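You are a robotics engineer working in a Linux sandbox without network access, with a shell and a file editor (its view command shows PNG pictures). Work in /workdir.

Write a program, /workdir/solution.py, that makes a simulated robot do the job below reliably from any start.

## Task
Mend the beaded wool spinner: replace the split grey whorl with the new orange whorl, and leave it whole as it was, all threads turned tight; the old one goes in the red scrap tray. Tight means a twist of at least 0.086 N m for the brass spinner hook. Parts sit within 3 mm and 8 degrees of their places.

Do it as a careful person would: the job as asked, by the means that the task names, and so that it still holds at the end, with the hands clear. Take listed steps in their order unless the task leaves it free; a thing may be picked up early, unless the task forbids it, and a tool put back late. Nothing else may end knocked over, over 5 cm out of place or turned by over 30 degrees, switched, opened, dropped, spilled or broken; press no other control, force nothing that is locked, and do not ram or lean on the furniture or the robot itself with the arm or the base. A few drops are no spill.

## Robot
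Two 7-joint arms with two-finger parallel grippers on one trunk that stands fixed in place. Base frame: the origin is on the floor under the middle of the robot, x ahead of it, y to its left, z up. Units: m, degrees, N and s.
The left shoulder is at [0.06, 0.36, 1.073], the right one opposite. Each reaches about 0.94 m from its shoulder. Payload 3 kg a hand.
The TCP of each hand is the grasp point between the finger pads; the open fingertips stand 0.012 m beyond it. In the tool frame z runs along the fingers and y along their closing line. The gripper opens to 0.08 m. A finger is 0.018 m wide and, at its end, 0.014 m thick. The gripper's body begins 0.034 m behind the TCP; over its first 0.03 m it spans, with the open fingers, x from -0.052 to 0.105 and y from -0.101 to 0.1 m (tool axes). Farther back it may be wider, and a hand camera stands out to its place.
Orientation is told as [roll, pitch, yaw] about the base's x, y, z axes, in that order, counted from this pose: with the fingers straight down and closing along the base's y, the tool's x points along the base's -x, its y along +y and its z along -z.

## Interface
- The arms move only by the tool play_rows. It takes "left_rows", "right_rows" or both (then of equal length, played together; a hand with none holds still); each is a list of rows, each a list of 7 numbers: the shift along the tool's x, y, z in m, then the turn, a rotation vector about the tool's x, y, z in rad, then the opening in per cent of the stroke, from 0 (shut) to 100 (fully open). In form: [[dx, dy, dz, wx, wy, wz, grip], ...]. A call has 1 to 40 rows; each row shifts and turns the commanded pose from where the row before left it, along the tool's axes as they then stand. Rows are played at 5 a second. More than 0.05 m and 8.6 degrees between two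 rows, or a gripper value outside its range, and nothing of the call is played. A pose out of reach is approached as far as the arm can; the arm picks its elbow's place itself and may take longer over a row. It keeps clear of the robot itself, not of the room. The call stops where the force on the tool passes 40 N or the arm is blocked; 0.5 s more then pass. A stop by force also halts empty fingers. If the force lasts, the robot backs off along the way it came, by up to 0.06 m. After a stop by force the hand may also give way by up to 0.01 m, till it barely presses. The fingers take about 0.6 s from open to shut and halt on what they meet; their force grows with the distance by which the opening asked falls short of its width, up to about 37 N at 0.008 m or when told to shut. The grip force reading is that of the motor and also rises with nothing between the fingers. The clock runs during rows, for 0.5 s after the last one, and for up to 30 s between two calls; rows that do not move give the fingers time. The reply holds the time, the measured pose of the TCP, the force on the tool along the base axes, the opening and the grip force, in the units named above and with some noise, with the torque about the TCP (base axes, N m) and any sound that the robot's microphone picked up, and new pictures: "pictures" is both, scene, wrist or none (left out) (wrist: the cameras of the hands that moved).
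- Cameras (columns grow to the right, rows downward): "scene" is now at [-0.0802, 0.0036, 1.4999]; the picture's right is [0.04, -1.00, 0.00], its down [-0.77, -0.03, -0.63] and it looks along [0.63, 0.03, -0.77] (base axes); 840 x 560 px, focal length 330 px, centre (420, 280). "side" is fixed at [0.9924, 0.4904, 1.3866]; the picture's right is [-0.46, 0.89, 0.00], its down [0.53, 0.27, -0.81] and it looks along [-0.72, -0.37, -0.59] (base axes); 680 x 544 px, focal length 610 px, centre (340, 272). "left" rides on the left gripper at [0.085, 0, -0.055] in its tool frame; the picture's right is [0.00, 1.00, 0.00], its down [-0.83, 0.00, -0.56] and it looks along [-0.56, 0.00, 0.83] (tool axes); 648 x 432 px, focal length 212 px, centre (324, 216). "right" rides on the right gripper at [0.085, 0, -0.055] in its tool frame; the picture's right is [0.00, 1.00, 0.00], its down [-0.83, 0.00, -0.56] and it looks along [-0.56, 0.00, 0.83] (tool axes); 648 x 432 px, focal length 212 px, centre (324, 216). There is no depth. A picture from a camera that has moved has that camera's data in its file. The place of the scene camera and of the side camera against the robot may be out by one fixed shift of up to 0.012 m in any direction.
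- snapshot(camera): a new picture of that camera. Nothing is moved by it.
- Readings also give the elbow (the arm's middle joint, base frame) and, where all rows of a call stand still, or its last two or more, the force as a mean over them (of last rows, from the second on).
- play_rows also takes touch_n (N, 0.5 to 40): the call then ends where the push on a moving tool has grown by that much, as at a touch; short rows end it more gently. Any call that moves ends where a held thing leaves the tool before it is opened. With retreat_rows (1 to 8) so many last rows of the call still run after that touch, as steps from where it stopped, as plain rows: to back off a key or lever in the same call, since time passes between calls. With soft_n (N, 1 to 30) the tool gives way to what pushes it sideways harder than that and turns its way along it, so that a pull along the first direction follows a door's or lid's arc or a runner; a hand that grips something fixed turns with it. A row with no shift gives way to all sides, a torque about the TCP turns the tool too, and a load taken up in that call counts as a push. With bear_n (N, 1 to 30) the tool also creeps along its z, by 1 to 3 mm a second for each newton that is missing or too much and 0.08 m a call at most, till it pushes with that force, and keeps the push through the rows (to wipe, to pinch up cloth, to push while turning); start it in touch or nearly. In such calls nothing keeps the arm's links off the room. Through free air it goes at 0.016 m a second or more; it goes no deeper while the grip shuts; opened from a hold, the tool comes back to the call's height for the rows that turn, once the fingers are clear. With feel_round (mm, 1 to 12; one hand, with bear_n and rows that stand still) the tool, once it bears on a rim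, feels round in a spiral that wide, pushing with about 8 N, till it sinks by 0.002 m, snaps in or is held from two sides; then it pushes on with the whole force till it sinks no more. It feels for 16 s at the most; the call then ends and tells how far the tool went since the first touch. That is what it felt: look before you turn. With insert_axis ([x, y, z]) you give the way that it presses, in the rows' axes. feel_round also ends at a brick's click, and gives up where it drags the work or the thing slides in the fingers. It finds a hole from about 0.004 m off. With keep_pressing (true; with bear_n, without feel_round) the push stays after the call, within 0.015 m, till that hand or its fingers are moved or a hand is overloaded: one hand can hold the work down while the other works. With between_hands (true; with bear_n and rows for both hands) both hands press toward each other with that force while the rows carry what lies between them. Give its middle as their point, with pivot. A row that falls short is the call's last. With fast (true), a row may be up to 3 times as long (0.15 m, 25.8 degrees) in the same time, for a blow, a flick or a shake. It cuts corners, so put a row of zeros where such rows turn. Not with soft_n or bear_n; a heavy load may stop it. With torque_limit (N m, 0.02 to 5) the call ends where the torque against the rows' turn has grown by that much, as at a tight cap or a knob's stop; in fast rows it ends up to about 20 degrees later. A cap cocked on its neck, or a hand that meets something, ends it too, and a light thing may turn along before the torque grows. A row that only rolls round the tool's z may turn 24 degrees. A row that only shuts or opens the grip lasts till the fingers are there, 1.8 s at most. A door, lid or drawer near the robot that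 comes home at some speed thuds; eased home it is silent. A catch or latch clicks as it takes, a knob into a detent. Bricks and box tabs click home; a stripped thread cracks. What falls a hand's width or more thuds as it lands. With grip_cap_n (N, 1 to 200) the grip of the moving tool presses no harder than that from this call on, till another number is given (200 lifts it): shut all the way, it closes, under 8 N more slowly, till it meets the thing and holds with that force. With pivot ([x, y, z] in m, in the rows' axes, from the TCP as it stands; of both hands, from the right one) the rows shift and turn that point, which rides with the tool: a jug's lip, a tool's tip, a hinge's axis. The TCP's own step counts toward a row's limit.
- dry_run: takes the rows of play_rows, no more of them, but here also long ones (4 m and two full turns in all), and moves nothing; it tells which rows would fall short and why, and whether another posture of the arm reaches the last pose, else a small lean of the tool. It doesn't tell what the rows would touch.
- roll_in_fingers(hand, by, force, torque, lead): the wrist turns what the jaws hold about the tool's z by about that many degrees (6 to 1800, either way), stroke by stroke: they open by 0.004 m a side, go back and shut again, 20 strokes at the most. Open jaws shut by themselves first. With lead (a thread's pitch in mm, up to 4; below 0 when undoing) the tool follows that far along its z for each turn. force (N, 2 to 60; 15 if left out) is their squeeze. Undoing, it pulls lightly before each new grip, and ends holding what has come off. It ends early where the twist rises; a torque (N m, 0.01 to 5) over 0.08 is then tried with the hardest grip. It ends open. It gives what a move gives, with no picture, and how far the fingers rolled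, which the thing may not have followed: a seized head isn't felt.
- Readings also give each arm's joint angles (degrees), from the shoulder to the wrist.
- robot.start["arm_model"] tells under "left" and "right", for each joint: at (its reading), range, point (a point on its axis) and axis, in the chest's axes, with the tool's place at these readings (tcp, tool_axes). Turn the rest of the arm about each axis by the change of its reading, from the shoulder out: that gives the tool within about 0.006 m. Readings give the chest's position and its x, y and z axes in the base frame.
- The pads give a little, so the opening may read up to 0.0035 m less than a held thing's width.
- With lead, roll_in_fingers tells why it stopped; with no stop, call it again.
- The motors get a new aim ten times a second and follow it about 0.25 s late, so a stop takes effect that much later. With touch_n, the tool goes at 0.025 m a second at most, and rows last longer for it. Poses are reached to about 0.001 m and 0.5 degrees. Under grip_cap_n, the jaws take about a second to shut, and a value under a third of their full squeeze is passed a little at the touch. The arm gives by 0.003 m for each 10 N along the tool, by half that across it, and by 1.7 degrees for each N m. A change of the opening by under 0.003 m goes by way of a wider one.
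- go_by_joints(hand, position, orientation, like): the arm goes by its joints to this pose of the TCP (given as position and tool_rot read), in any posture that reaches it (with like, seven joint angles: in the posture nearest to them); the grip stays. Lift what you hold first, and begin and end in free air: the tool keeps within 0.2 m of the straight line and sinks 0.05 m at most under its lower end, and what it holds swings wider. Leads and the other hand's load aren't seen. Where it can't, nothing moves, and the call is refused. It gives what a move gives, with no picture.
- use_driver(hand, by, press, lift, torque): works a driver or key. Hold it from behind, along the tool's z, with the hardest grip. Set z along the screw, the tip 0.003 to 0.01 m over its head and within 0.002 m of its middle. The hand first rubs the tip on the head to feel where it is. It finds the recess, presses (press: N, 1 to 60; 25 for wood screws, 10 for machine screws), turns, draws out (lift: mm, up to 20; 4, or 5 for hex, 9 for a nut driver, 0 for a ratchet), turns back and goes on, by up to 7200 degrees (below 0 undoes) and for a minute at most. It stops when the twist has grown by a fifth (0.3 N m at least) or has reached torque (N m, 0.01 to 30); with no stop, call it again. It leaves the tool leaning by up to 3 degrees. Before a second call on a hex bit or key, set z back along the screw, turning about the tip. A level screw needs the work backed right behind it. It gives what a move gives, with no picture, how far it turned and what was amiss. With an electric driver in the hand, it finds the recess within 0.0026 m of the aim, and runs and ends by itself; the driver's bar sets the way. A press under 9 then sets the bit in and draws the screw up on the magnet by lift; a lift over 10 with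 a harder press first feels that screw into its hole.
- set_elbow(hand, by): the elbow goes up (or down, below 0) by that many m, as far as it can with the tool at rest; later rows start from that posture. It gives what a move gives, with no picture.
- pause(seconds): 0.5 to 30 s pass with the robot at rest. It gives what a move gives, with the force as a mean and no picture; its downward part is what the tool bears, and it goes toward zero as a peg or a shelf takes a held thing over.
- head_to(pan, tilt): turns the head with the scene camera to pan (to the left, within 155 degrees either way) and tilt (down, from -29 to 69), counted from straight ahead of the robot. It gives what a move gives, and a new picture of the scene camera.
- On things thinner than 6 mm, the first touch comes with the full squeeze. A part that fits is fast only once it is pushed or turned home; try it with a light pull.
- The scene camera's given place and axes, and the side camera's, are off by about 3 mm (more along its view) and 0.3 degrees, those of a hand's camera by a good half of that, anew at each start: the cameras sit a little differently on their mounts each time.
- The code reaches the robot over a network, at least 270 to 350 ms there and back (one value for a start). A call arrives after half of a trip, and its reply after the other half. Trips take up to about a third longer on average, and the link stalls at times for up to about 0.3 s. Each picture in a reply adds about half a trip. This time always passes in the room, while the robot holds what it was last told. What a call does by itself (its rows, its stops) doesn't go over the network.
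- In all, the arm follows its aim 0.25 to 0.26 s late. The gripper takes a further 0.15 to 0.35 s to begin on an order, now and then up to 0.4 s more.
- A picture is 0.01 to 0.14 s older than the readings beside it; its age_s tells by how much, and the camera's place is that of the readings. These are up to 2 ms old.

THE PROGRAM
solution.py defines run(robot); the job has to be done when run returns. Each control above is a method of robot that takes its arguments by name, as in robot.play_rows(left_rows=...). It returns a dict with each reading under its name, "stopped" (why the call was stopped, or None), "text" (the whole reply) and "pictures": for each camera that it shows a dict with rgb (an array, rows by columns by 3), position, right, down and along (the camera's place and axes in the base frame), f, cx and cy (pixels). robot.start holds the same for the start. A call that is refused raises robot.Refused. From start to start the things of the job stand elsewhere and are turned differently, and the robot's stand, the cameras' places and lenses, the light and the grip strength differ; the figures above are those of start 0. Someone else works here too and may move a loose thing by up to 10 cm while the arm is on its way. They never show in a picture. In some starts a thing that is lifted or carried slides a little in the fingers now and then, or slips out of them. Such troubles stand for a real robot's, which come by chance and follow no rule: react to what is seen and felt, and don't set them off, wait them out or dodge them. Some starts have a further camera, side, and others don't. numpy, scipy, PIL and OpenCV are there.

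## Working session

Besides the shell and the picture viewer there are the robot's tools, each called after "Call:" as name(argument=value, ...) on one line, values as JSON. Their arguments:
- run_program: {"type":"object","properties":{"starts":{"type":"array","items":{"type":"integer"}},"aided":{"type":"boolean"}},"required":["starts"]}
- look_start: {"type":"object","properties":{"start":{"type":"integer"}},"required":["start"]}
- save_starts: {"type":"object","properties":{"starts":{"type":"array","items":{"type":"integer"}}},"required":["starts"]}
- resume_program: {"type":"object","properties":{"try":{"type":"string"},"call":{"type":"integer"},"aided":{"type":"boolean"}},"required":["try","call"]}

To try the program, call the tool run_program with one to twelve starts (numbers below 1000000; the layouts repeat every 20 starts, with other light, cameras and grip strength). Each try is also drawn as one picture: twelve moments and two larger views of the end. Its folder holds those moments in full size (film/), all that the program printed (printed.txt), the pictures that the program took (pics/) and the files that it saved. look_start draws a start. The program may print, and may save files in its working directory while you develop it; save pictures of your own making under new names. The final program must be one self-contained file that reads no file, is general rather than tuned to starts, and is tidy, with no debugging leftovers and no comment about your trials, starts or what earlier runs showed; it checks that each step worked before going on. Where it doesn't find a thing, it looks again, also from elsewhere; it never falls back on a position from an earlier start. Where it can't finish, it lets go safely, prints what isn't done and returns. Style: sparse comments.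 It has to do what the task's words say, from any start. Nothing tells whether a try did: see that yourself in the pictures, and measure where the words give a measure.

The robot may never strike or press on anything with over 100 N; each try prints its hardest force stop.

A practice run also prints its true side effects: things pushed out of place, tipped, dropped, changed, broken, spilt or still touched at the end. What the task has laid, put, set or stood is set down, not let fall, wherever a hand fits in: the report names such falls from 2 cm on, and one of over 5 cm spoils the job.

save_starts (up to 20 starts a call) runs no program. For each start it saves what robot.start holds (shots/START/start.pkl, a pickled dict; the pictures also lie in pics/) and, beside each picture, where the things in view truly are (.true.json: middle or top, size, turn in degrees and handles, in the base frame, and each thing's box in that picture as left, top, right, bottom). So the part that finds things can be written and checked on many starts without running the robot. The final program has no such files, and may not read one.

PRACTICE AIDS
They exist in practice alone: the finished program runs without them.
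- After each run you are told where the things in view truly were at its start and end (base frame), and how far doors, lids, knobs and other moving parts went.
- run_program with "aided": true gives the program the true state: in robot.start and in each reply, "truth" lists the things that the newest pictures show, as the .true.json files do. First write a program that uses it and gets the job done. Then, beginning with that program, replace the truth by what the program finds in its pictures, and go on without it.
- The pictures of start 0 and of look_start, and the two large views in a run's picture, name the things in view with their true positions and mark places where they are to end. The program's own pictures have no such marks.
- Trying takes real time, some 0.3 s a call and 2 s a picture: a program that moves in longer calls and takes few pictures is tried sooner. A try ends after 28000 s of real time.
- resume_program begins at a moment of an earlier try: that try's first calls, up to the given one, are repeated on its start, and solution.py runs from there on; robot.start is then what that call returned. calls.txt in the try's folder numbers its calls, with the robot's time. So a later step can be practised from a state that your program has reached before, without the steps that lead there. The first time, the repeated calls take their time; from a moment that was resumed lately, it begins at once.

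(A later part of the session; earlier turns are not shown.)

```bash
cd /workdir; ls; ls runs | tail -30; wc -l dev/*.py; cat runs/031_start117/log.txt | cut -c1-220 | tail -120
```

```text
dev
mont.py
pics
runs
shots
solution.py
start0
summ.py
025_start59
025_start74
026_start46
027_start46
028_start100
028_start101
028_start102
028_start103
028_start104
028_start105
028_start106
028_start107
028_start108
028_start109
028_start112
028_start119
029_start0
029_start12
030_start110
030_start111
030_start113
030_start114
030_start115
030_start116
031_start111
031_start113
031_start114
031_start115
031_start117
031_start118
    59 dev/base.py
    99 dev/dbg.py
    15 dev/e1.py
    17 dev/e10.py
    23 dev/e11.py
    13 dev/e12.py
    10 dev/e13.py
    15 dev/e14.py
    29 dev/e15.py
    16 dev/e2.py
    19 dev/e3.py
    20 dev/e4.py
    16 dev/e5.py
    21 dev/e6.py
    24 dev/e7.py
    32 dev/e8.py
    20 dev/e9.py
     7 dev/ed.py
  1245 dev/full.py
    12 dev/inject.py
    37 dev/kin.py
    16 dev/l.py
     5 dev/mkres.py
   356 dev/p1.py
   148 dev/p2.py
   741 dev/p3.py
    13 dev/q.py
     8 dev/s1.py
    12 dev/s2.py
    10 dev/s3.py
    30 dev/s4.py
    26 dev/stats.py
    48 dev/t1.py
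    28 dev/t10.py
    22 dev/t11.py
    42 dev/t12.py
    26 dev/t13.py
    16 dev/t14.py
    25 dev/t15.py
    19 dev/t16.py
    23 dev/t17.py
    15 dev/t18.py
    15 dev/t19.py
    53 dev/t2.py
    29 dev/t20.py
    17 dev/t21.py
    18 dev/t22.py
    26 dev/t3.py
    21 dev/t4.py
    16 dev/t5.py
    26 dev/t6.py
    21 dev/t7.py
    20 dev/t8.py
    15 dev/t9.py
    11 dev/view.py
    70 dev/vis.py
  3736 total
  #143 survey {'orange': [0.548, 0.02], 'hook': [0.603, -0.022]} tray ([0.7316 0.1274 0.7587],45) spots 228 seen ['orange', 'hook']
#143 t264.2 > bring(pink,park,is_off)
  #147 sight(pink,None) -> P([0.6372 0.0758 0.8975] [0. 0.]) [pink [0.638, 0.075, 0.898] y-131.0 t0] collar [0.6369 0.0764]
#147 t271.7 > draw_off(pink,P([0.6372 0.0758 0.8975] [0. 0.]))
  #153 note_grasp(pink,P([0.6372 0.0758 0.8975] [0. 0.])) -> None [pink [0.638, 0.076, 0.898] y-132.0 t0] grasp [-0.3742 -0.      6.5575] lp 0.3 w 0.0175
#154 t283.0 > park()
  ## #160 stop left stopped in row 14 (left hand): the force on the tool changed p [0.6722, 0.1879, 0.761] rot [0.1, 0.5, -70.0] F_tool [ 0.5  0.5 -0.1] M_tool [ 0.02 -0.03  0.01] collar_tool [-0.0918 -0.0711 -0.1026] up
  #170 survey {'orange': [0.548, 0.02], 'hook': [0.603, -0.023], 'pink': [0.672, 0.19]} tray ([0.7299 0.126  0.7587],45) spots 183 seen ['orange', 'pink', 'hook']
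#170 t319.2 > bring(purple,park,is_off)
  #174 sight(purple,None) -> P([0.6373 0.0756 0.8837] [0. 0.]) [purple [0.638, 0.075, 0.884] y-131.0 t0] collar [0.6371 0.0763]
#174 t327.1 > draw_off(purple,P([0.6373 0.0756 0.8837] [0. 0.]))
  #180 note_grasp(purple,P([0.6373 0.0756 0.8837] [0. 0.])) -> None [purple [0.637, 0.076, 0.884] y-130.0 t0] grasp [-0.915  -0.      7.3865] lp 0.1 w 0.0174
#181 t339.4 > park()
#182 DROP purple at [ 0.0016 -0.0001  0.0924] stack ['grey']
Could not take off the purple bead: it is no longer in the fingers. Trying again.
#186 t346.1 > bring(purple,park,is_off)
  #192 survey {'orange': [0.548, 0.02], 'hook': [0.603, -0.023], 'pink': [0.672, 0.19]} tray ([0.7297 0.1258 0.7587],45) spots 184 seen ['orange', 'pink', 'hook']
  #196 sight(purple,None) -> P([0.6371 0.0757 0.8838] [-0. -0.]) [purple [0.638, 0.075, 0.884] y-130.0 t0] collar [0.6364 0.0757]
#196 t363.0 > draw_off(purple,P([0.6371 0.0757 0.8838] [-0. -0.]))
  #202 note_grasp(purple,P([0.6371 0.0757 0.8838] [-0. -0.])) -> None [purple [0.637, 0.076, 0.884] y-130.0 t0] grasp [0.236  0.     6.8166] lp 0.2 w 0.0174
#203 t375.3 > park()
  #210 survey {'orange': [0.548, 0.02], 'hook': [0.603, -0.023], 'pink': [0.673, 0.19]} tray ([0.7303 0.1261 0.7587],45) spots 181 seen ['orange', 'pink', 'hook']
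  !! #213 in hand purple off [-0.3  0.3  1.2] tilt 4 pitch 0 w 0.0173
  !! #217 in hand purple off [ 0.1 -0.4  0.8] tilt 4 pitch 0 w 0.0173
  !! #219 in hand purple off [-0.2 -0.4  0.4] tilt 4 pitch 0 w 0.0173
  !! #221 in hand purple off [-0.2 -0.2  1. ] tilt 4 pitch 0 w 0.0173
  #221 survey {'orange': [0.548, 0.02], 'hook': [0.603, -0.022], 'pink': [0.672, 0.19]} tray ([0.7311 0.1274 0.7587],45) spots 176 seen ['orange', 'pink', 'hook']
Could not take off the purple bead: there is no free spot for it. Trying again.
#221 t411.6 > bring(purple,park,is_off)
#221 t411.6 > park()
  !! #223 in hand purple off [-0.2 -0.2  1. ] tilt 4 pitch 0 w 0.0173
  !! #225 in hand purple off [-1.5 -0.4  0.8] tilt 4 pitch 0 w 0.0173
  !! #227 in hand purple off [-0.6  0.3  1.2] tilt 4 pitch 0 w 0.0173
  #227 survey {'orange': [0.548, 0.02], 'hook': [0.603, -0.022], 'pink': [0.672, 0.19]} tray ([0.7301 0.1261 0.7587],45) spots 179 seen ['orange', 'pink', 'hook']
  !! #230 in hand purple off [-0.4 -0.3  1. ] tilt 4 pitch 0 w 0.0173
  ## #232 stop left stopped in row 12 (left hand): the force on the tool changed p [0.6402, 0.164, 0.7629] rot [-0.1, 0.2, -80.3] F_tool [ 0.3 -0.6  0.3] M_tool [ 0.01  0.   -0.02] collar_tool [-0.086  -0.0188 -0.1001] u
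  #242 survey {'orange': [0.548, 0.02], 'hook': [0.603, -0.022], 'pink': [0.672, 0.19], 'purple': [0.639, 0.165]} tray ([0.7294 0.1261 0.7587],45) spots 146 seen ['orange', 'purple', 'pink', 'hook']
#242 t457.1 > bring(grey,scrap,is_scrapped)
  #246 sight(grey,None) -> P([0.6373 0.0754 0.8693] [ 0.1 -0. ]) [grey [0.637, 0.075, 0.87] y-131.0 t0] collar [0.6365 0.0757]
#246 t464.8 > draw_off(grey,P([0.6373 0.0754 0.8693] [ 0.1 -0. ]))
  #256 note_grasp(grey,P([0.6373 0.0754 0.8693] [ 0.1 -0. ])) -> None [grey [0.637, 0.076, 0.87] y-131.0 t1] grasp [ 0.3535 -0.      8.517 ] lp -0.3 w 0.0526
#257 t484.2 > scrap()
  #257 tray_plan() -> (-0.0000,-0.3298,True) 
#264 DROP grey at [ 0.0938  0.05   -0.0203] stack []
Could not lay the grey whorl in the tray: it is no longer in the fingers. Trying again.
#268 t501.7 > bring(grey,scrap,is_scrapped)
  #276 survey {'orange': [0.547, 0.02], 'hook': [0.603, -0.023], 'pink': [0.672, 0.19], 'purple': [0.64, 0.165], 'grey': [0.73, 0.127]} tray ([0.7297 0.1262 0.7587],45) spots 146 seen ['grey', 'orange', 'purple', 'pink',
#276 t515.5 > bring(orange,thread_on,is_seated)
  #282 survey {'orange': [0.548, 0.019], 'hook': [0.603, -0.023], 'pink': [0.672, 0.19], 'purple': [0.64, 0.164], 'grey': [0.73, 0.127]} tray ([0.7305 0.1272 0.7587],45) spots 146 seen ['grey', 'orange', 'purple', 'pink'
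#282 t526.0 > pick_up(orange,P([0.5475 0.0191 0.7618] [-0. -0.]))
  #282 plan_grip(orange,P([0.5475 0.0191 0.7618] [-0. -0.])) -> (20.0000,0,0.0682,[-0.    -0.     0.007]) 
  #295 note_grasp(orange,P([0.5483 0.0198 0.7551] [-0. -0.])) -> None [orange [0.549, 0.02, 0.755] y120.0 t0] grasp [0.139 0.    7.055] lp -0.2 w 0.0525
#296 t549.6 > thread_on()
  #302 sight(pin,21.7274,-0.1554) -> P([0.6367 0.0755 0.9114] [-0.  0.]) [shaft [0.637, 0.075, 0.83] y-131.0 t0] collar [0.6364 0.0759] grasp [0.2948 0.     7.4633]
#303 DROP orange at [0.019  0.0067 0.0984] stack []
  !! #304 t564.0 play_rows ['heard: thud']
Could not put on the new orange whorl: it is no longer in the fingers. Trying again.
#307 t568.2 > bring(orange,thread_on,is_seated)
  #313 survey {'hook': [0.603, -0.023], 'pink': [0.672, 0.189], 'purple': [0.64, 0.164], 'grey': [0.729, 0.128], 'orange': [0.684, 0.087]} tray ([0.7313 0.1271 0.7587],45) spots 268 seen ['grey', 'orange', 'purple', 'pin
#313 t578.3 > pick_up(orange,P([0.6841 0.0869 0.7686] [-0. -0.]))
  #313 plan_grip(orange,P([0.6841 0.0869 0.7686] [-0. -0.])) -> (-30.0000,10,0.0682,[-0.0015 -0.      0.0083]) 
Could not put on the new orange whorl: the hand fell short of its place. Trying again.
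#329 t606.0 > bring(orange,thread_on,is_seated)
Could not put on the new orange whorl: the hand fell short of its place. Trying again.
#330 t607.6 > bring(orange,thread_on,is_seated)
  #340 survey {'hook': [0.603, -0.022], 'pink': [0.672, 0.19], 'purple': [0.639, 0.165], 'grey': [0.729, 0.129], 'orange': [0.685, 0.087]} tray ([0.7303 0.1268 0.7587],45) spots 266 seen ['grey', 'orange', 'purple', 'pin
#340 t626.2 > pick_up(orange,P([0.6846 0.0871 0.7666] [-0. -0.]))
  #340 plan_grip(orange,P([0.6846 0.0871 0.7666] [-0. -0.])) -> (-130.0000,-18,0.0682,[ 0.0028 -0.      0.0087]) 
  ## #350 stop left stopped in row 1 (left hand): the force on the tool changed  p [0.6793, 0.0905, 0.8055] rot [0.1, -18.0, -129.9] F_tool [ 0.  -0.7 -2. ] M_tool [ 0.   -0.07 -0.01] collar_tool [-0.0545 -0.0235 -0.0425
Could not put on the new orange whorl: the hand met something on the way. Trying again.
#350 t644.4 > bring(orange,thread_on,is_seated)
  #360 survey {'hook': [0.603, -0.023], 'pink': [0.673, 0.19], 'purple': [0.641, 0.164], 'grey': [0.729, 0.129], 'orange': [0.685, 0.087]} tray ([0.7315 0.1275 0.7587],45) spots 269 seen ['grey', 'orange', 'purple', 'pin
#360 t660.5 > pick_up(orange,P([0.6846 0.0869 0.767 ] [-0. -0.]))
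  #360 plan_grip(orange,P([0.6846 0.0869 0.767 ] [-0. -0.])) -> (-30.0000,10,0.0622,[-0.0015 -0.      0.0083]) 
  ## #377 stop left stopped in row 1 (left hand): the force on the tool passed i p [0.683, 0.082, 0.7781] rot [0.4, 9.3, -30.3] F_tool [ 0.8 -0.5 -3.2] M_tool [-0.08  0.01 -0.06] collar_tool [ 0.0504 -0.0282 -0.0777] up_
  !! #377 t686.8 play_rows ['stopped in row 1 (left hand): the force on the tool passed its limit at 40 N (the readings are from after the stop); the commanded']
Could not put on the new orange whorl: the fingers did not close on it. Trying again.
#378 t688.2 > bring(orange,thread_on,is_seated)
  !! #384 grey moved [0.73  0.128 0.759] -> [0.719 0.115 0.759] tilt 0
  !! #384 orange moved [0.685 0.087 0.768] -> [0.688 0.077 0.775] tilt 90
  !! #384 tray moved [0.731 0.127 0.759] -> [0.717 0.121 0.759] tilt 0
  #388 survey {'hook': [0.603, -0.023], 'pink': [0.673, 0.19], 'purple': [0.639, 0.165], 'grey': [0.718, 0.115], 'orange': [0.685, 0.087]} tray ([0.7175 0.1218 0.7587],60) spots 262 seen ['grey', 'purple', 'pink', 'hook'
  #392 sight(orange,None) -> None [orange [0.688, 0.077, 0.775] y150.0 t90] collar [0.6364 0.0759]
  #398 survey {'hook': [0.604, -0.023], 'pink': [0.672, 0.19], 'purple': [0.639, 0.165], 'grey': [0.718, 0.114], 'orange': [0.688, 0.078]} tray ([0.7176 0.1231 0.7587],60) spots 255 seen ['grey', 'orange', 'purple', 'pin
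#398 t724.6 > pick_up(orange,P([0.6884 0.0783 0.7676] [0. 0.]))
  #398 plan_grip(orange,P([0.6884 0.0783 0.7676] [0. 0.])) -> (-170.0000,-12,0.0622,[ 0.0024 -0.      0.0114]) 
Could not put on the new orange whorl: the hand does not get to its place. Trying again.
#409 t748.7 > bring(orange,thread_on,is_seated)
  #417 survey {'hook': [0.603, -0.023], 'pink': [0.673, 0.189], 'purple': [0.64, 0.165], 'grey': [0.718, 0.115], 'orange': [0.688, 0.078]} tray ([0.7177 0.1222 0.7587],60) spots 262 seen ['grey', 'purple', 'pink', 'hook'
  #421 sight(orange,None) -> None [orange [0.688, 0.077, 0.775] y150.0 t90] collar [0.6364 0.0759]
  #427 survey {'hook': [0.603, -0.023], 'pink': [0.672, 0.189], 'purple': [0.639, 0.165], 'grey': [0.719, 0.115], 'orange': [0.687, 0.077]} tray ([0.7168 0.123  0.7587],60) spots 260 seen ['grey', 'orange', 'purple', 'pi
#427 t780.2 > pick_up(orange,P([0.687  0.0768 0.7673] [-0. -0.]))
  #427 plan_grip(orange,P([0.687  0.0768 0.7673] [-0. -0.])) -> None 
  #428 plan_grip(orange,P([0.687  0.0768 0.7673] [-0. -0.])) -> None 
Could not put on the new orange whorl: there is no room for the hand. Trying again.
#428 t785.5 > bring(orange,thread_on,is_seated)
  #435 survey {'hook': [0.603, -0.023], 'pink': [0.672, 0.19], 'purple': [0.638, 0.166], 'grey': [0.718, 0.115], 'orange': [0.687, 0.077]} tray ([0.717  0.1219 0.7587],60) spots 255 seen ['grey', 'purple', 'pink', 'hook'
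  #439 sight(orange,None) -> None [orange [0.688, 0.077, 0.775] y150.0 t90] collar [0.6364 0.0759]
  #445 survey {'hook': [0.603, -0.022], 'pink': [0.672, 0.19], 'purple': [0.639, 0.165], 'grey': [0.718, 0.114], 'orange': [0.688, 0.078]} tray ([0.7166 0.1227 0.7587],60) spots 259 seen ['grey', 'orange', 'purple', 'pin
#445 t816.7 > pick_up(orange,P([0.6881 0.0777 0.7684] [ 0. -0.]))
  #445 plan_grip(orange,P([0.6881 0.0777 0.7684] [ 0. -0.])) -> (-170.0000,-12,0.0622,[ 0.0024 -0.      0.0114]) 
Could not put on the new orange whorl: the fingers did not close on it. Trying again.
#463 t850.3 > bring(orange,thread_on,is_seated)
  !! #467 orange moved [0.688 0.077 0.775] -> [0.678 0.083 0.775] tilt 90
  #471 survey {'hook': [0.603, -0.022], 'pink': [0.673, 0.19], 'purple': [0.639, 0.165], 'grey': [0.718, 0.115], 'orange': [0.675, 0.078]} tray ([0.7178 0.122  0.7587],60) spots 257 seen ['grey', 'orange', 'purple', 'pin
#471 t864.1 > pick_up(orange,P([0.6753 0.0778 0.7681] [-0.  0.]))
  #471 plan_grip(orange,P([0.6753 0.0778 0.7681] [-0.  0.])) -> None 
  #472 plan_grip(orange,P([0.6753 0.0778 0.7681] [-0.  0.])) -> None 
Could not put on the new orange whorl: there is no room for the hand. Trying again.
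#472 t869.0 > bring(orange,thread_on,is_seated)
  #479 survey {'hook': [0.603, -0.023], 'pink': [0.672, 0.189], 'purple': [0.639, 0.165], 'grey': [0.718, 0.115], 'orange': [0.675, 0.078]} tray ([0.7162 0.1219 0.7587],60) spots 260 seen ['grey', 'purple', 'pink', 'hook
  #483 sight(orange,None) -> None [orange [0.678, 0.083, 0.775] y149.0 t90] collar [0.6364 0.0759]
  #489 survey {'hook': [0.604, -0.023], 'pink': [0.672, 0.189], 'purple': [0.641, 0.165], 'grey': [0.719, 0.115], 'orange': [0.679, 0.084]} tray ([0.7172 0.1228 0.7587],60) spots 253 seen ['grey', 'orange', 'purple', 'pi
#489 t900.5 > pick_up(orange,P([0.6787 0.084  0.7689] [0. 0.]))
  #489 plan_grip(orange,P([0.6787 0.084  0.7689] [0. 0.])) -> None 
  #490 plan_grip(orange,P([0.6787 0.084  0.7689] [0. 0.])) -> None 
Could not put on the new orange whorl: there is no room for the hand. Trying again.
Stopped: could not put on the new orange whorl. Not done: put on the new orange whorl; put on the purple bead; put on the pink bead; screw on the hook; tighten the hook; stand the spinner upright; see that the grey whorl

calls 490 pics 133 sim 905.9 real 971
```

```bash
cd /workdir; cat dev/p1.py
```

```text
"""Mend the beaded wool spinner: one hand steadies the shaft, the other swaps the whorl."""
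from collections import namedtuple
from functools import partial
from itertools import combinations, product

import cv2
import numpy as np
from scipy.optimize import least_squares
from scipy.spatial.transform import Rotation

MM = 0.001
UP = np.array([0.0, 0.0, 1.0])
LEVEL = np.array([1.0, 1.0, 0.0])
DOWN = np.diag([-1.0, 1.0, -1.0])

Pose = namedtuple('Pose', 'centre axis')


def lathe(profile):
    """Points of a turned body about its middle, from (radius, height) pairs in mm."""
    angles = np.linspace(0, 2 * np.pi, 48, endpoint=False)
    return MM * np.array([[r * np.cos(a), r * np.sin(a), z] for r, z in profile for a in angles])


BEAD = lathe([(np.sqrt(9.55 ** 2 - z ** 2), z) for z in np.linspace(-7, 7, 11)])
WHORL = lathe([(20, -7), (26.3, -5.7), (27.1, -2), (27.1, 2), (26.3, 5.7), (20, 7)])
SHAPE = dict(grey=WHORL, orange=WHORL, purple=BEAD, pink=BEAD,
             hook=lathe([(8.2, -7), (8.8, -6.4), (8.8, 3.6), (3.4, 7.5)]),
             pin=lathe([(2.9, -7), (2.9, -1.2), (2.2, 0)]), bore=lathe([(3.25, 6.4)]))
WHORLS, BEADS = ('grey', 'orange'), ('purple', 'pink')
PARTS = *WHORLS, *BEADS, 'hook'
GROOVES = lathe([(14, 7), (20.1, 7)])
WIRE = lathe([(1, 8), (1, 12), (4, 15), (4, 21), (1, 24)])
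FOOT = lathe([(26, 0), (12, 44)])
RADIUS = {name: points[:, 0].max() for name, points in SHAPE.items()}
HALF = 7 * MM
TITLE = dict(grey='split grey whorl', orange='new orange whorl', purple='purple bead', pink='pink bead',
             hook='brass hook', tray='red scrap tray')

# Heights over the collar that the whorl rests on.
SEAT = dict(grey=7 * MM, orange=7 * MM, purple=21 * MM, pink=35 * MM, hook=49 * MM, pin=49 * MM)
MAT = -0.115
HOVER = 0.098
WORK_RADIUS = 0.36
ON_PIN = 0.008

MAT_AREA = 0.288 * 0.178
TRAY_SIDE, TRAY_HEIGHT = 0.09, 0.022
PITCH = 1 * MM
TIGHT = 0.135
TRIES = 10

# How far beyond the TCP a part's middle is gripped; the fingertips then end just over its foot.
DEPTH = 7 * MM
# A part that sits more askew than this in the fingers is set down and taken anew.
LEAN = dict(hook=3)
LOWEST, HIGHEST = -32, 44
HOOK_OPENING = 0.027
FLANGE = 0.209
SEARCH = MM * np.array([(x, y, 0) for x, y in ((0, 0), (0, 0), (1.5, 0), (-1.5, 0), (0, 1.2), (0, -1.2), (3, 0), (-3, 0))])
SIDE_POSTURE = [10, 50, 15, 110, 105, 72, 17]

# Direction (degrees) and distance from white in the plane of log(R/G), log(B/G), then brightness against the mat.
COLOUR = dict(purple=[42, 80, 0.35, 2, 0.2, 9], pink=[9, 38, 0.3, 0.8, 0.5, 9], tray=[-12, 7, 0.36, 2, 0.3, 9],
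              orange=[[-54, -28, 0.46, 1.5, 0.9, 9], [-57, -34, 0.6, 1.5, 0.25, 9]],
              hook=[-88, -57, 0.45, 3, 0.25, 9], pin=[-88, -55, 0.45, 3, 0.25, 9],
              grey=[-70, -30, 0.085, 0.2, 0.4, 1.6], mat=[-45, -24, 0.2, 0.31, 0.55, 1.35])
MAT_TINT = np.exp([0.2, 0.0, -0.14])


class Mishap(Exception):
    """A step went wrong but can be tried again."""


class FellShort(Mishap):
    """The arm could not take the pose that it was told."""


class Unfinished(Exception):
    """The job cannot be carried on."""


def unit(vector):
    return vector / np.linalg.norm(vector)


def heading(degrees):
    return np.array([np.cos(np.radians(degrees)), np.sin(np.radians(degrees)), 0.0])


def bearing(vector):
    return np.degrees(np.arctan2(vector[1], vector[0]))


def wrap(degrees):
    return (degrees + 180) % 360 - 180


def span(vector):
    return np.hypot(vector[..., 0], vector[..., 1])


def hand_axes(yaw, pitch=0.0):
    """Tool axes; the camera stands opposite the yaw's heading, and a positive pitch raises it."""
    return Rotation.from_euler('ZY', [yaw, pitch], degrees=True).as_matrix() @ DOWN


def across(axis):
    """Rows: two directions square to the axis, then the axis."""
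    side = unit(np.cross(axis, [0.31, 0.95, 0.05]))
    return np.array([side, np.cross(axis, side), axis])


def disc(radius):
    return cv2.getStructuringElement(cv2.MORPH_ELLIPSE, (2 * radius + 1, 2 * radius + 1))


class View:
    """A picture with its camera."""

    def __init__(self, picture, fix=np.zeros(6), mat=None):
        self.rgb = np.asarray(picture['rgb'], np.float32)
        self.f = picture['f']
        self.middle = np.array([picture['cx'], picture['cy']]) - 0.5
        self.given = np.array(picture['position']), np.array([picture[k] for k in ('right', 'down', 'along')])
        self.correct(fix)
        if mat is None:
            bright = self.rgb[self.rgb.min(2) > np.percentile(self.rgb.min(2), 85)]
            mat = 0.55 * MAT_TINT * np.median(bright, axis=0)
        balanced = (self.rgb + 4) * MAT_TINT / (mat + 4)
        chroma = np.log(balanced[..., [0, 2]] / balanced[..., [1]])
        self.hue = np.degrees(np.arctan2(chroma[..., 1], chroma[..., 0]))
        self.strength = span(chroma)
        self.brightness = self.rgb.max(2) / mat.max()
        self.shade = np.log(self.rgb.sum(2) + 12)
        self.masks = {'bore': np.uint8(cv2.morphologyEx(self.shade, cv2.MORPH_BLACKHAT, disc(8)) > 0.55)}

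    def correct(self, fix):
        position, axes = self.given
        self.position = position + fix[:3] @ axes
        self.axes = Rotation.from_rotvec(fix[3:]).as_matrix() @ axes

    def project(self, points):
        local = (points - self.position) @ self.axes.T
        return self.middle + self.f * local[..., :2] / np.maximum(local[..., 2:], 0.01)

    def ray(self, pixels):
        flat = (pixels - self.middle) / self.f
        return np.concatenate([flat, np.ones_like(flat[..., :1])], -1) @ self.axes

    def on_level(self, pixels, z):
        ray = self.ray(pixels)
        return self.position + ray * (z - self.position[2]) / np.minimum(ray[..., 2:], -0.01)

    def mask(self, name):
        if name not in self.masks:
            values = np.dstack([self.hue, self.strength, self.brightness])
            self.masks[name] = np.uint8(np.any([np.all((values > low) & (values < high), 2)
                                                for low, high in np.reshape(COLOUR[name], (-1, 3, 2)).swapaxes(1, 2)], 0))
        return self.masks[name]

    def sample(self, image, points):
        """The image's values at a grid of points in the room."""
        pixels = np.float32(self.project(points))
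        return cv2.remap(image, pixels[..., 0], pixels[..., 1], cv2.INTER_LINEAR)

    def blobs(self, name, least=6):
        """Centres and areas of the patches of a colour, the largest first."""
        _, _, stats, centres = cv2.connectedComponentsWithStats(self.mask(name))
        found = [(c, a) for c, a in zip(centres[1:], stats[1:, cv2.CC_STAT_AREA]) if a >= least]
        return sorted(found, key=lambda blob: -blob[1])

    def hull(self, points):
        return cv2.convexHull(self.project(points).astype(np.float32))

    def match(self, model, pose, reach):
        """The shift in pixels that lays the model best on its colours, and how well each part then agrees."""
        hulls = [self.hull(pose.centre + points @ across(pose.axis)) for _, points in model]
        x, y, width, height = cv2.boundingRect(np.vstack(hulls))
        corner, size = np.array([x - 4, y - 4]), np.array([width + 8, height + 8])
        if size.max() > 400 or np.any(np.abs(corner + size / 2 - self.middle) > self.middle + reach):
            return np.zeros(2), np.zeros(len(model))
        window = np.float32([[1, 0, reach - corner[0]], [0, 1, reach - corner[1]]])
        covered = np.zeros(size[::-1], np.uint8)
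        scores = []
        for (name, _), hull in zip(model, hulls):
            inside = cv2.fillConvexPoly(np.zeros_like(covered), np.int32((hull - corner) * 16), 1, shift=4)
            inside &= 1 - covered
            covered |= inside
            around = cv2.dilate(inside, disc(3)) - inside
            template = np.float32(inside / max(inside.sum(), 1) - around / max(around.sum(), 1))
            seen = cv2.warpAffine(np.float32(self.mask(name)), window, tuple(int(n) for n in size + 2 * reach))
            scores.append(cv2.matchTemplate(seen, template, cv2.TM_CCORR))
        x, y = cv2.minMaxLoc(sum(scores))[3]
        return np.array([x - reach, y - reach]), np.array([score[y, x] for score in scores])

    def edges(self, model, pose, shift, reach):
        """Points on the model's outline, the edges found near them, and the outline's normals."""
        frame = across(pose.axis)
        steps = np.arange(-reach - 1, reach + 1.01, 0.25)
        found, above = [], []
        for name, points in model:
            pixels = self.project(pose.centre + points @ frame)
            order = cv2.convexHull(pixels.astype(np.float32), returnPoints=False)[:, 0]
            order = np.append(order, order[0])
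            run = np.append(0, np.cumsum(span(np.diff(pixels[order], axis=0))))
            at = np.linspace(0, run[-1], 64, endpoint=False)
            rim = np.stack([np.interp(at, run, points[order, i]) for i in range(3)], 1)
            outline = self.project(pose.centre + rim @ frame)
            tangent = np.roll(outline, -1, 0) - np.roll(outline, 1, 0)
            normal = tangent[:, ::-1] * [1, -1] / span(tangent)[:, None]
            normal *= np.sign(np.sum((outline - outline.mean(0)) * normal))
            probe = np.float32((outline + shift)[:, None] + steps[:, None] * normal[:, None])
            line = cv2.remap(self.rgb, probe[..., 0], probe[..., 1], cv2.INTER_LINEAR, borderMode=cv2.BORDER_REPLICATE)
            change, offsets = np.linalg.norm(line[:, 6:] - line[:, :-6], axis=2), steps[3:-3]
            best = offsets[np.argmax(change * np.exp(-0.5 * (offsets / reach) ** 2), 1)]
            change = change * (np.abs(offsets - best[:, None]) <= 1)
            weight = np.clip(change - 0.6 * change.max(1, keepdims=True), 0, None) + 1e-9
            offset = weight @ offsets / weight.sum(1)
            good = (change.max(1) > 10) & (np.abs(offset) < reach - 0.3)
            if name == 'pin':
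                good &= rim[:, 2] > points[:, 2].min() + 0.1 * MM
            for hull in above:
                good &= np.array([cv2.pointPolygonTest(hull, tuple(p), True) < -2.5 for p in outline.tolist()])
            above.append(self.hull(pose.centre + points @ frame))
            found.append((rim[good], (outline + shift + offset[:, None] * normal)[good], normal[good]))
        return [np.vstack(column) for column in zip(*found)]


def fit(views, shifts, model, pose, spread, calibrate=False):
    """Lay the model's outline on the edges in the views; spread is how far x, y, z and the tilt may be out.

    Returns the pose, the share of the outline that lies on edges, and the correction of the camera."""
    frame = across(pose.axis)
    prior = np.array([*spread, spread[3]] + calibrate * (3 * [2.5 * MM] + 3 * [0.003]))

    def posed(x):
        if calibrate:
            for view in views:
                view.correct(x[5:] * prior[5:])
        change = x[:5] * prior[:5]
        return Pose(pose.centre + change[:3], unit(pose.axis + change[3:] @ frame[:2]))

    def misses(x):
        now = posed(x)
        return np.concatenate([np.sum((view.project(now.centre + rim @ across(now.axis)) - edge) * normal, 1)
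                               for view, (rim, edge, normal) in zip(views, marks)])

    def residuals(x):
        miss = misses(x)
        return np.append(np.sign(miss) * soft * np.sqrt(np.log1p((miss / soft) ** 2)), x)

    x = np.zeros(len(prior))
    for reach, soft in ((3.5, 3.0), (2.5, 0.6), (2.0, 0.4)):
        marks = [view.edges(model, posed(x), shift, reach) for view, shift in zip(views, shifts)]
        shifts = [np.zeros(2)] * len(views)
        x = least_squares(residuals, x, max_nfev=20).x
    share = np.sum(np.abs(misses(x)) < 0.8) / (64 * len(views) * len(model))
    return posed(x), share, x[5:] * prior[5:]


def measure(views, name, pose, spread, reach=30):
    """The pose of a part that should be near the given one, or None where it is not seen there."""
    model = [(name, SHAPE[name])]
    shifts, scores = zip(*(view.match(model, pose, reach) for view in views))
    if np.min(scores) < 0.3:
        return None
    return fit(views, shifts, model, pose, spread)[0]


def agreed(views, name, pose):
    """The place on the pose's level where all views show the part; a single one may be misled by its like."""
    model, centre = [(name, SHAPE[name])], pose.centre
    guesses = [pose._replace(centre=view.on_level(view.project(centre) + view.match(model, pose, reach)[0], centre[2]))
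               for view in views for reach in (10, 40)]
    return max(guesses, key=lambda guess: min(view.match(model, guess, 3)[1][0] for view in views))


def held_whorl(view, pose, hinge):
    """A whorl's pose by its bore and the grooves round it; it may have slid, or turned about the hinge."""
    height = SHAPE['bore'][0, 2]
    bore = pose.centre + height * pose.axis
    pixel = view.project(bore) + view.match([('bore', SHAPE['bore'])], pose, 22)[0]
    rays = view.ray(pixel + np.mgrid[-1:1.1:0.5, -1:1.1:0.5].reshape(2, -1).T)
    depths = (bore - view.position) @ view.axes[2] + MM * np.arange(-9, 9, 0.5)
    bores = view.position + np.vstack([depth * rays for depth in depths])
    lines = np.clip(cv2.GaussianBlur(view.shade, (0, 0), 1.5) - view.shade, -0.06, 0.06)
    poses = []
    for turn in np.radians(np.arange(-26, 27)):
        axis = Rotation.from_rotvec(turn * hinge).apply(pose.axis)
        centres = bores - height * axis
        darkness = view.sample(lines, centres[:, None] + GROOVES @ across(axis)).mean(1)
        poses.append((darkness.max(), turn, Pose(centres[darkness.argmax()], axis)))
    darkness, _, pose = max(poses)
    return pose if darkness > 0.014 else None


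def lie_of(views, name, centre):
    """The axis of a bead or the hook on the table, which may have fallen over."""
    def agreement(view, axis):
        model, unseen = [(name, SHAPE[name])], 0.0
        facing = axis @ unit(view.position - centre)
        if name == 'hook':
            model.append((name, WIRE))
        elif abs(facing) > 0.25:
            model.insert(0, ('bore', SHAPE['bore'] * np.sign(facing)))
        else:
            unseen = 0.3
        return view.match(model, Pose(centre, axis), 6)[1].sum() + unseen

    tilts = np.radians([90] if name == 'hook' else [55, 72, 88])
    axes = [UP] + [np.sin(tilt) * heading(turn) + np.cos(tilt) * UP for tilt in tilts for turn in range(0, 360, 10)]
    return max(axes, key=lambda axis: sum(agreement(view, axis) for view in views))


def commonest(colours):
    """The colour that most of the samples share, whatever their brightness."""
    tints = np.log(colours[:, [0, 2]] / colours[:, [1]])
    alike = span(tints[:, None] - tints) < 0.03
    return np.median(colours[alike[alike.sum(1).argmax()]], axis=0)


def stack_model(names):
    return [(name, SHAPE[name] + SEAT[name] * UP) for name in reversed(names)]


def crossing(views, pixels):
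    """The point nearest to the rays through these pixels."""
    rays = [unit(view.ray(pixel)) for view, pixel in zip(views, pixels)]
    squares = [np.eye(3) - np.outer(ray, ray) for ray in rays]
    return np.linalg.lstsq(sum(squares), sum(s @ view.position for s, view in zip(squares, views)), rcond=None)[0]


def find_beads(views):
    """The purple bead that has the pink one just over it, or None."""
    purple = [[centre for centre, _ in view.blobs('purple', 3)[:8]] for view in views]
    best, best_score = None, 2.0
    for i, j in combinations(range(len(views)), 2):
        for a in purple[i]:
            for b in purple[j]:
                point = crossing((views[i], views[j]), (a, b))
                rays = [unit(point - views[k].position) for k in (i, j)]
                if not (0.2 < point[0] < 1.0 and abs(point[1]) < 0.7 and 0.5 < point[2] < 1.2) or rays[0] @ rays[1] > 0.98:
                    continue
                seen = []
                for view, centres in zip(views, purple):
                    slack = view.f * 0.016 / np.linalg.norm(point - view.position) + 2
                    near = [c for c in centres if span(c - view.project(point)) < slack]
                    if near:
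                        over = near[0] + view.project(point + 2 * HALF * UP) - view.project(point)
                        pink = cv2.getRectSubPix(np.float32(view.mask('pink')), (7, 7), tuple(over.tolist())).mean()
                        seen.append((view, near[0], 1 + min(pink, 0.4)))
                score = sum(weight for _, _, weight in seen)
                if score > best_score:
                    best, best_score = crossing(*list(zip(*seen))[:2]), score
    return best
```

```bash
cd /workdir; cat dev/p2.py
```

```text
def tray_pose(view, centre, reach):
    """The tray's middle and turn, and how well they agree with the picture."""
    corners = [(x * (half - 0.004 * (k == 0)), y * (half - 0.004 * (k == 1)), z)
               for half, z in ((TRAY_SIDE / 2, TRAY_HEIGHT / 2), (TRAY_SIDE / 2 - 0.002, -TRAY_HEIGHT / 2))
               for x in (-1, 1) for y in (-1, 1) for k in (0, 1)]
    results = []
    for turn in range(0, 90, 3):
        points = Rotation.from_euler('z', turn, degrees=True).apply(corners) @ across(UP).T
        shift, score = view.match([('tray', points)], Pose(centre, UP), reach)
        results.append((view.on_level(view.project(centre) + shift, centre[2]), turn, score[0]))
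    return max(results, key=lambda result: result[2])


def hand_clearance(position, axes, opening, balls):
    """The least gap between balls (x, y, z, radius) and a hand that comes in along its fingers."""
    half = opening / 2
    # Middle and half width in x, the same in |y|, and the front face in z.
    blocks = np.array([(0, 0.009, half + 0.005, 0.009, 0.012), (0, 0.011, half + 0.014, 0.013, -0.01),
                       (0, 0.022, 0, 0.102, -0.034), (0, 0.029, 0, 0.102, -0.06), (0, 0.045, 0, 0.09, -0.1),
                       (-0.04, 0.013, 0, 0.02, -0.04), (0.06, 0.048, 0, 0.018, -0.047)])
    x, y, z = ((balls[:, :3] - position) @ axes).T[..., None]
    outside = np.maximum([np.abs(x - blocks[:, 0]) - blocks[:, 1], np.abs(np.abs(y) - blocks[:, 2]) - blocks[:, 3],
                          z - blocks[:, 4]], 0)
    return np.min(np.linalg.norm(outside, axis=0) - balls[:, 3:])


def low_grip(pitch, height):
    """Where in the hand a part is whose middle stands so high, when the fingertips just clear the table."""
    up = hand_axes(0, pitch)[2]
    return (0.012 * up[2] - 0.009 * abs(up[0]) - 0.002 + height) * up


class Arm:
    """One arm, and the pose that it was last told to take."""

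    def __init__(self, robot, readings, side):
        self.robot, self.readings, self.side = robot, readings, side
        self.sign = 1 if side == 'left' else -1
        self.shoulder = np.add(readings['chest position'], readings['arm_model'][side]['point'][0])
        self.opening = min(self.width, 0.08)
        self.fix, self.mat_colour = np.zeros(6), None
        self.take_reading(0.0)

    @property
    def position(self):
        return np.array(self.readings[self.side + '_position'])

    @property
    def axes(self):
        return Rotation.from_euler('xyz', self.readings[self.side + '_tool_rot'], degrees=True).as_matrix() @ DOWN

    @property
    def width(self):
        return self.readings[self.side + '_gripper_width']

    def take_reading(self, near_yaw):
        self.aim, self.aim_axes = self.position, self.axes
        self.yaw = near_yaw + wrap(bearing(self.aim_axes[:, 1]) - 90 - near_yaw)
        fingers = self.aim_axes[:, 2]
        self.pitch = np.degrees(np.arctan2(-fingers @ heading(self.yaw), -fingers[2]))

    def yaw_range(self, point):
        """The lowest and highest yaw that the wrist allows over this point."""
        return sorted(bearing(point - self.shoulder) + self.sign * np.array([-192, 102]))

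    def wrist(self, position, axes):
        flange = position - FLANGE * axes[:, 2]
        inward = self.shoulder - flange
        return flange + 0.088 * unit(inward - (inward @ axes[:, 2]) * axes[:, 2])

    def overreach(self, position, axes):
        return np.linalg.norm(self.wrist(position, axes) - self.shoulder) - 0.711

    def pulled_in(self, point):
        """The point, or one nearer to the shoulder that the upright hand reaches with ease."""
        return point - heading(bearing(point - self.shoulder)) * max(self.overreach(point, DOWN) + 0.02, 0)

    def rest_place(self):
        return np.array([0.3, self.sign * 0.48, 1.15])

    def call(self, name, **arguments):
        reply = getattr(self.robot, name)(**arguments)
        self.readings.update(reply)
        return reply

    def look(self):
        return View(self.call('snapshot', camera=self.side)['pictures'][self.side], self.fix, self.mat_colour)

    def move(self, goal, yaw=None, pitch=None, step=0.04, turn=7.5, **options):
        """Go straight to a pose; tells why the arm was stopped, if it was."""
        start = np.array([*self.aim, self.yaw, self.pitch])
        end = np.array([*goal, self.yaw if yaw is None else yaw, self.pitch if pitch is None else pitch])
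        count = int(max(np.linalg.norm((end - start)[:3]) / step, span((end - start)[3:]) / turn)) + 1
        path = np.linspace(start, end, count + 1)[1:]
        for first in range(0, count, 40):
            rows, from_yaw = [], self.yaw
            for point in path[first:first + 40]:
                axes = hand_axes(*point[3:])
                rows.append([*(point[:3] - self.aim) @ self.aim_axes,
                             *Rotation.from_matrix(self.aim_axes.T @ axes).as_rotvec()])
                self.aim, self.aim_axes, self.yaw, self.pitch = point[:3], axes, point[3], point[4]
            stopped = self.play(rows, (from_yaw + self.yaw) / 2, **options)
            if stopped:
                return stopped
        return None

    def play(self, rows, near_yaw, **options):
        rows = [[*map(float, row), float(self.opening / 0.0008)] for row in rows]
        reply = self.call('play_rows', **{self.side + '_rows': rows}, **options)
        astray = (np.linalg.norm(self.position - self.aim) > 0.012
                  or Rotation.from_matrix(self.axes.T @ self.aim_axes).magnitude() > 0.09)
        if reply['stopped'] or astray or 'out of reach' in reply['text']:
            self.take_reading(near_yaw)
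            if not reply['stopped']:
                raise FellShort('the hand fell short of its place')
        return reply['stopped']

    def spin(self, by, lead=0.0, turn=24, about=np.zeros(3), **options):
        """Roll the upright hand about a point between its fingers, rising by the lead for each turn to the left."""
        count = int(abs(by) / turn) + 1
        roll = Rotation.from_euler('z', -by / count, degrees=True)
        shift = about - roll.apply(about) - UP * lead * by / 360 / count
        self.yaw += by
        for _ in range(count):
            self.aim, self.aim_axes = self.aim + self.aim_axes @ shift, self.aim_axes @ roll.as_matrix()
        return self.play([[*shift, *roll.as_rotvec()]] * count, self.yaw - by / 2, **options)

    def settle(self, goal, within=0.5 * MM):
        """Close in on a point by the measured pose."""
        for gain in (0.9, 0.7, 0.6, 0.5, 0.5):
            miss = goal - self.position
            if span(miss) < within and abs(miss[2]) < 1.4 * within:
                break
            if np.linalg.norm(miss) > 0.01:
                raise Mishap('the hand does not get to its place')
            self.move(self.aim + gain * miss)

    def jaws(self, opening, force=200):
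        self.opening = opening
        self.play([[0] * 6], self.yaw, grip_cap_n=force)

    def swing(self, position, yaw, pitch, like):
        """Change to another posture through free air."""
        self.call('go_by_joints', hand=self.side, position=position.tolist(),
                  orientation=[0.0, float(pitch), float(wrap(yaw))], like=like)
        self.take_reading(yaw)
```

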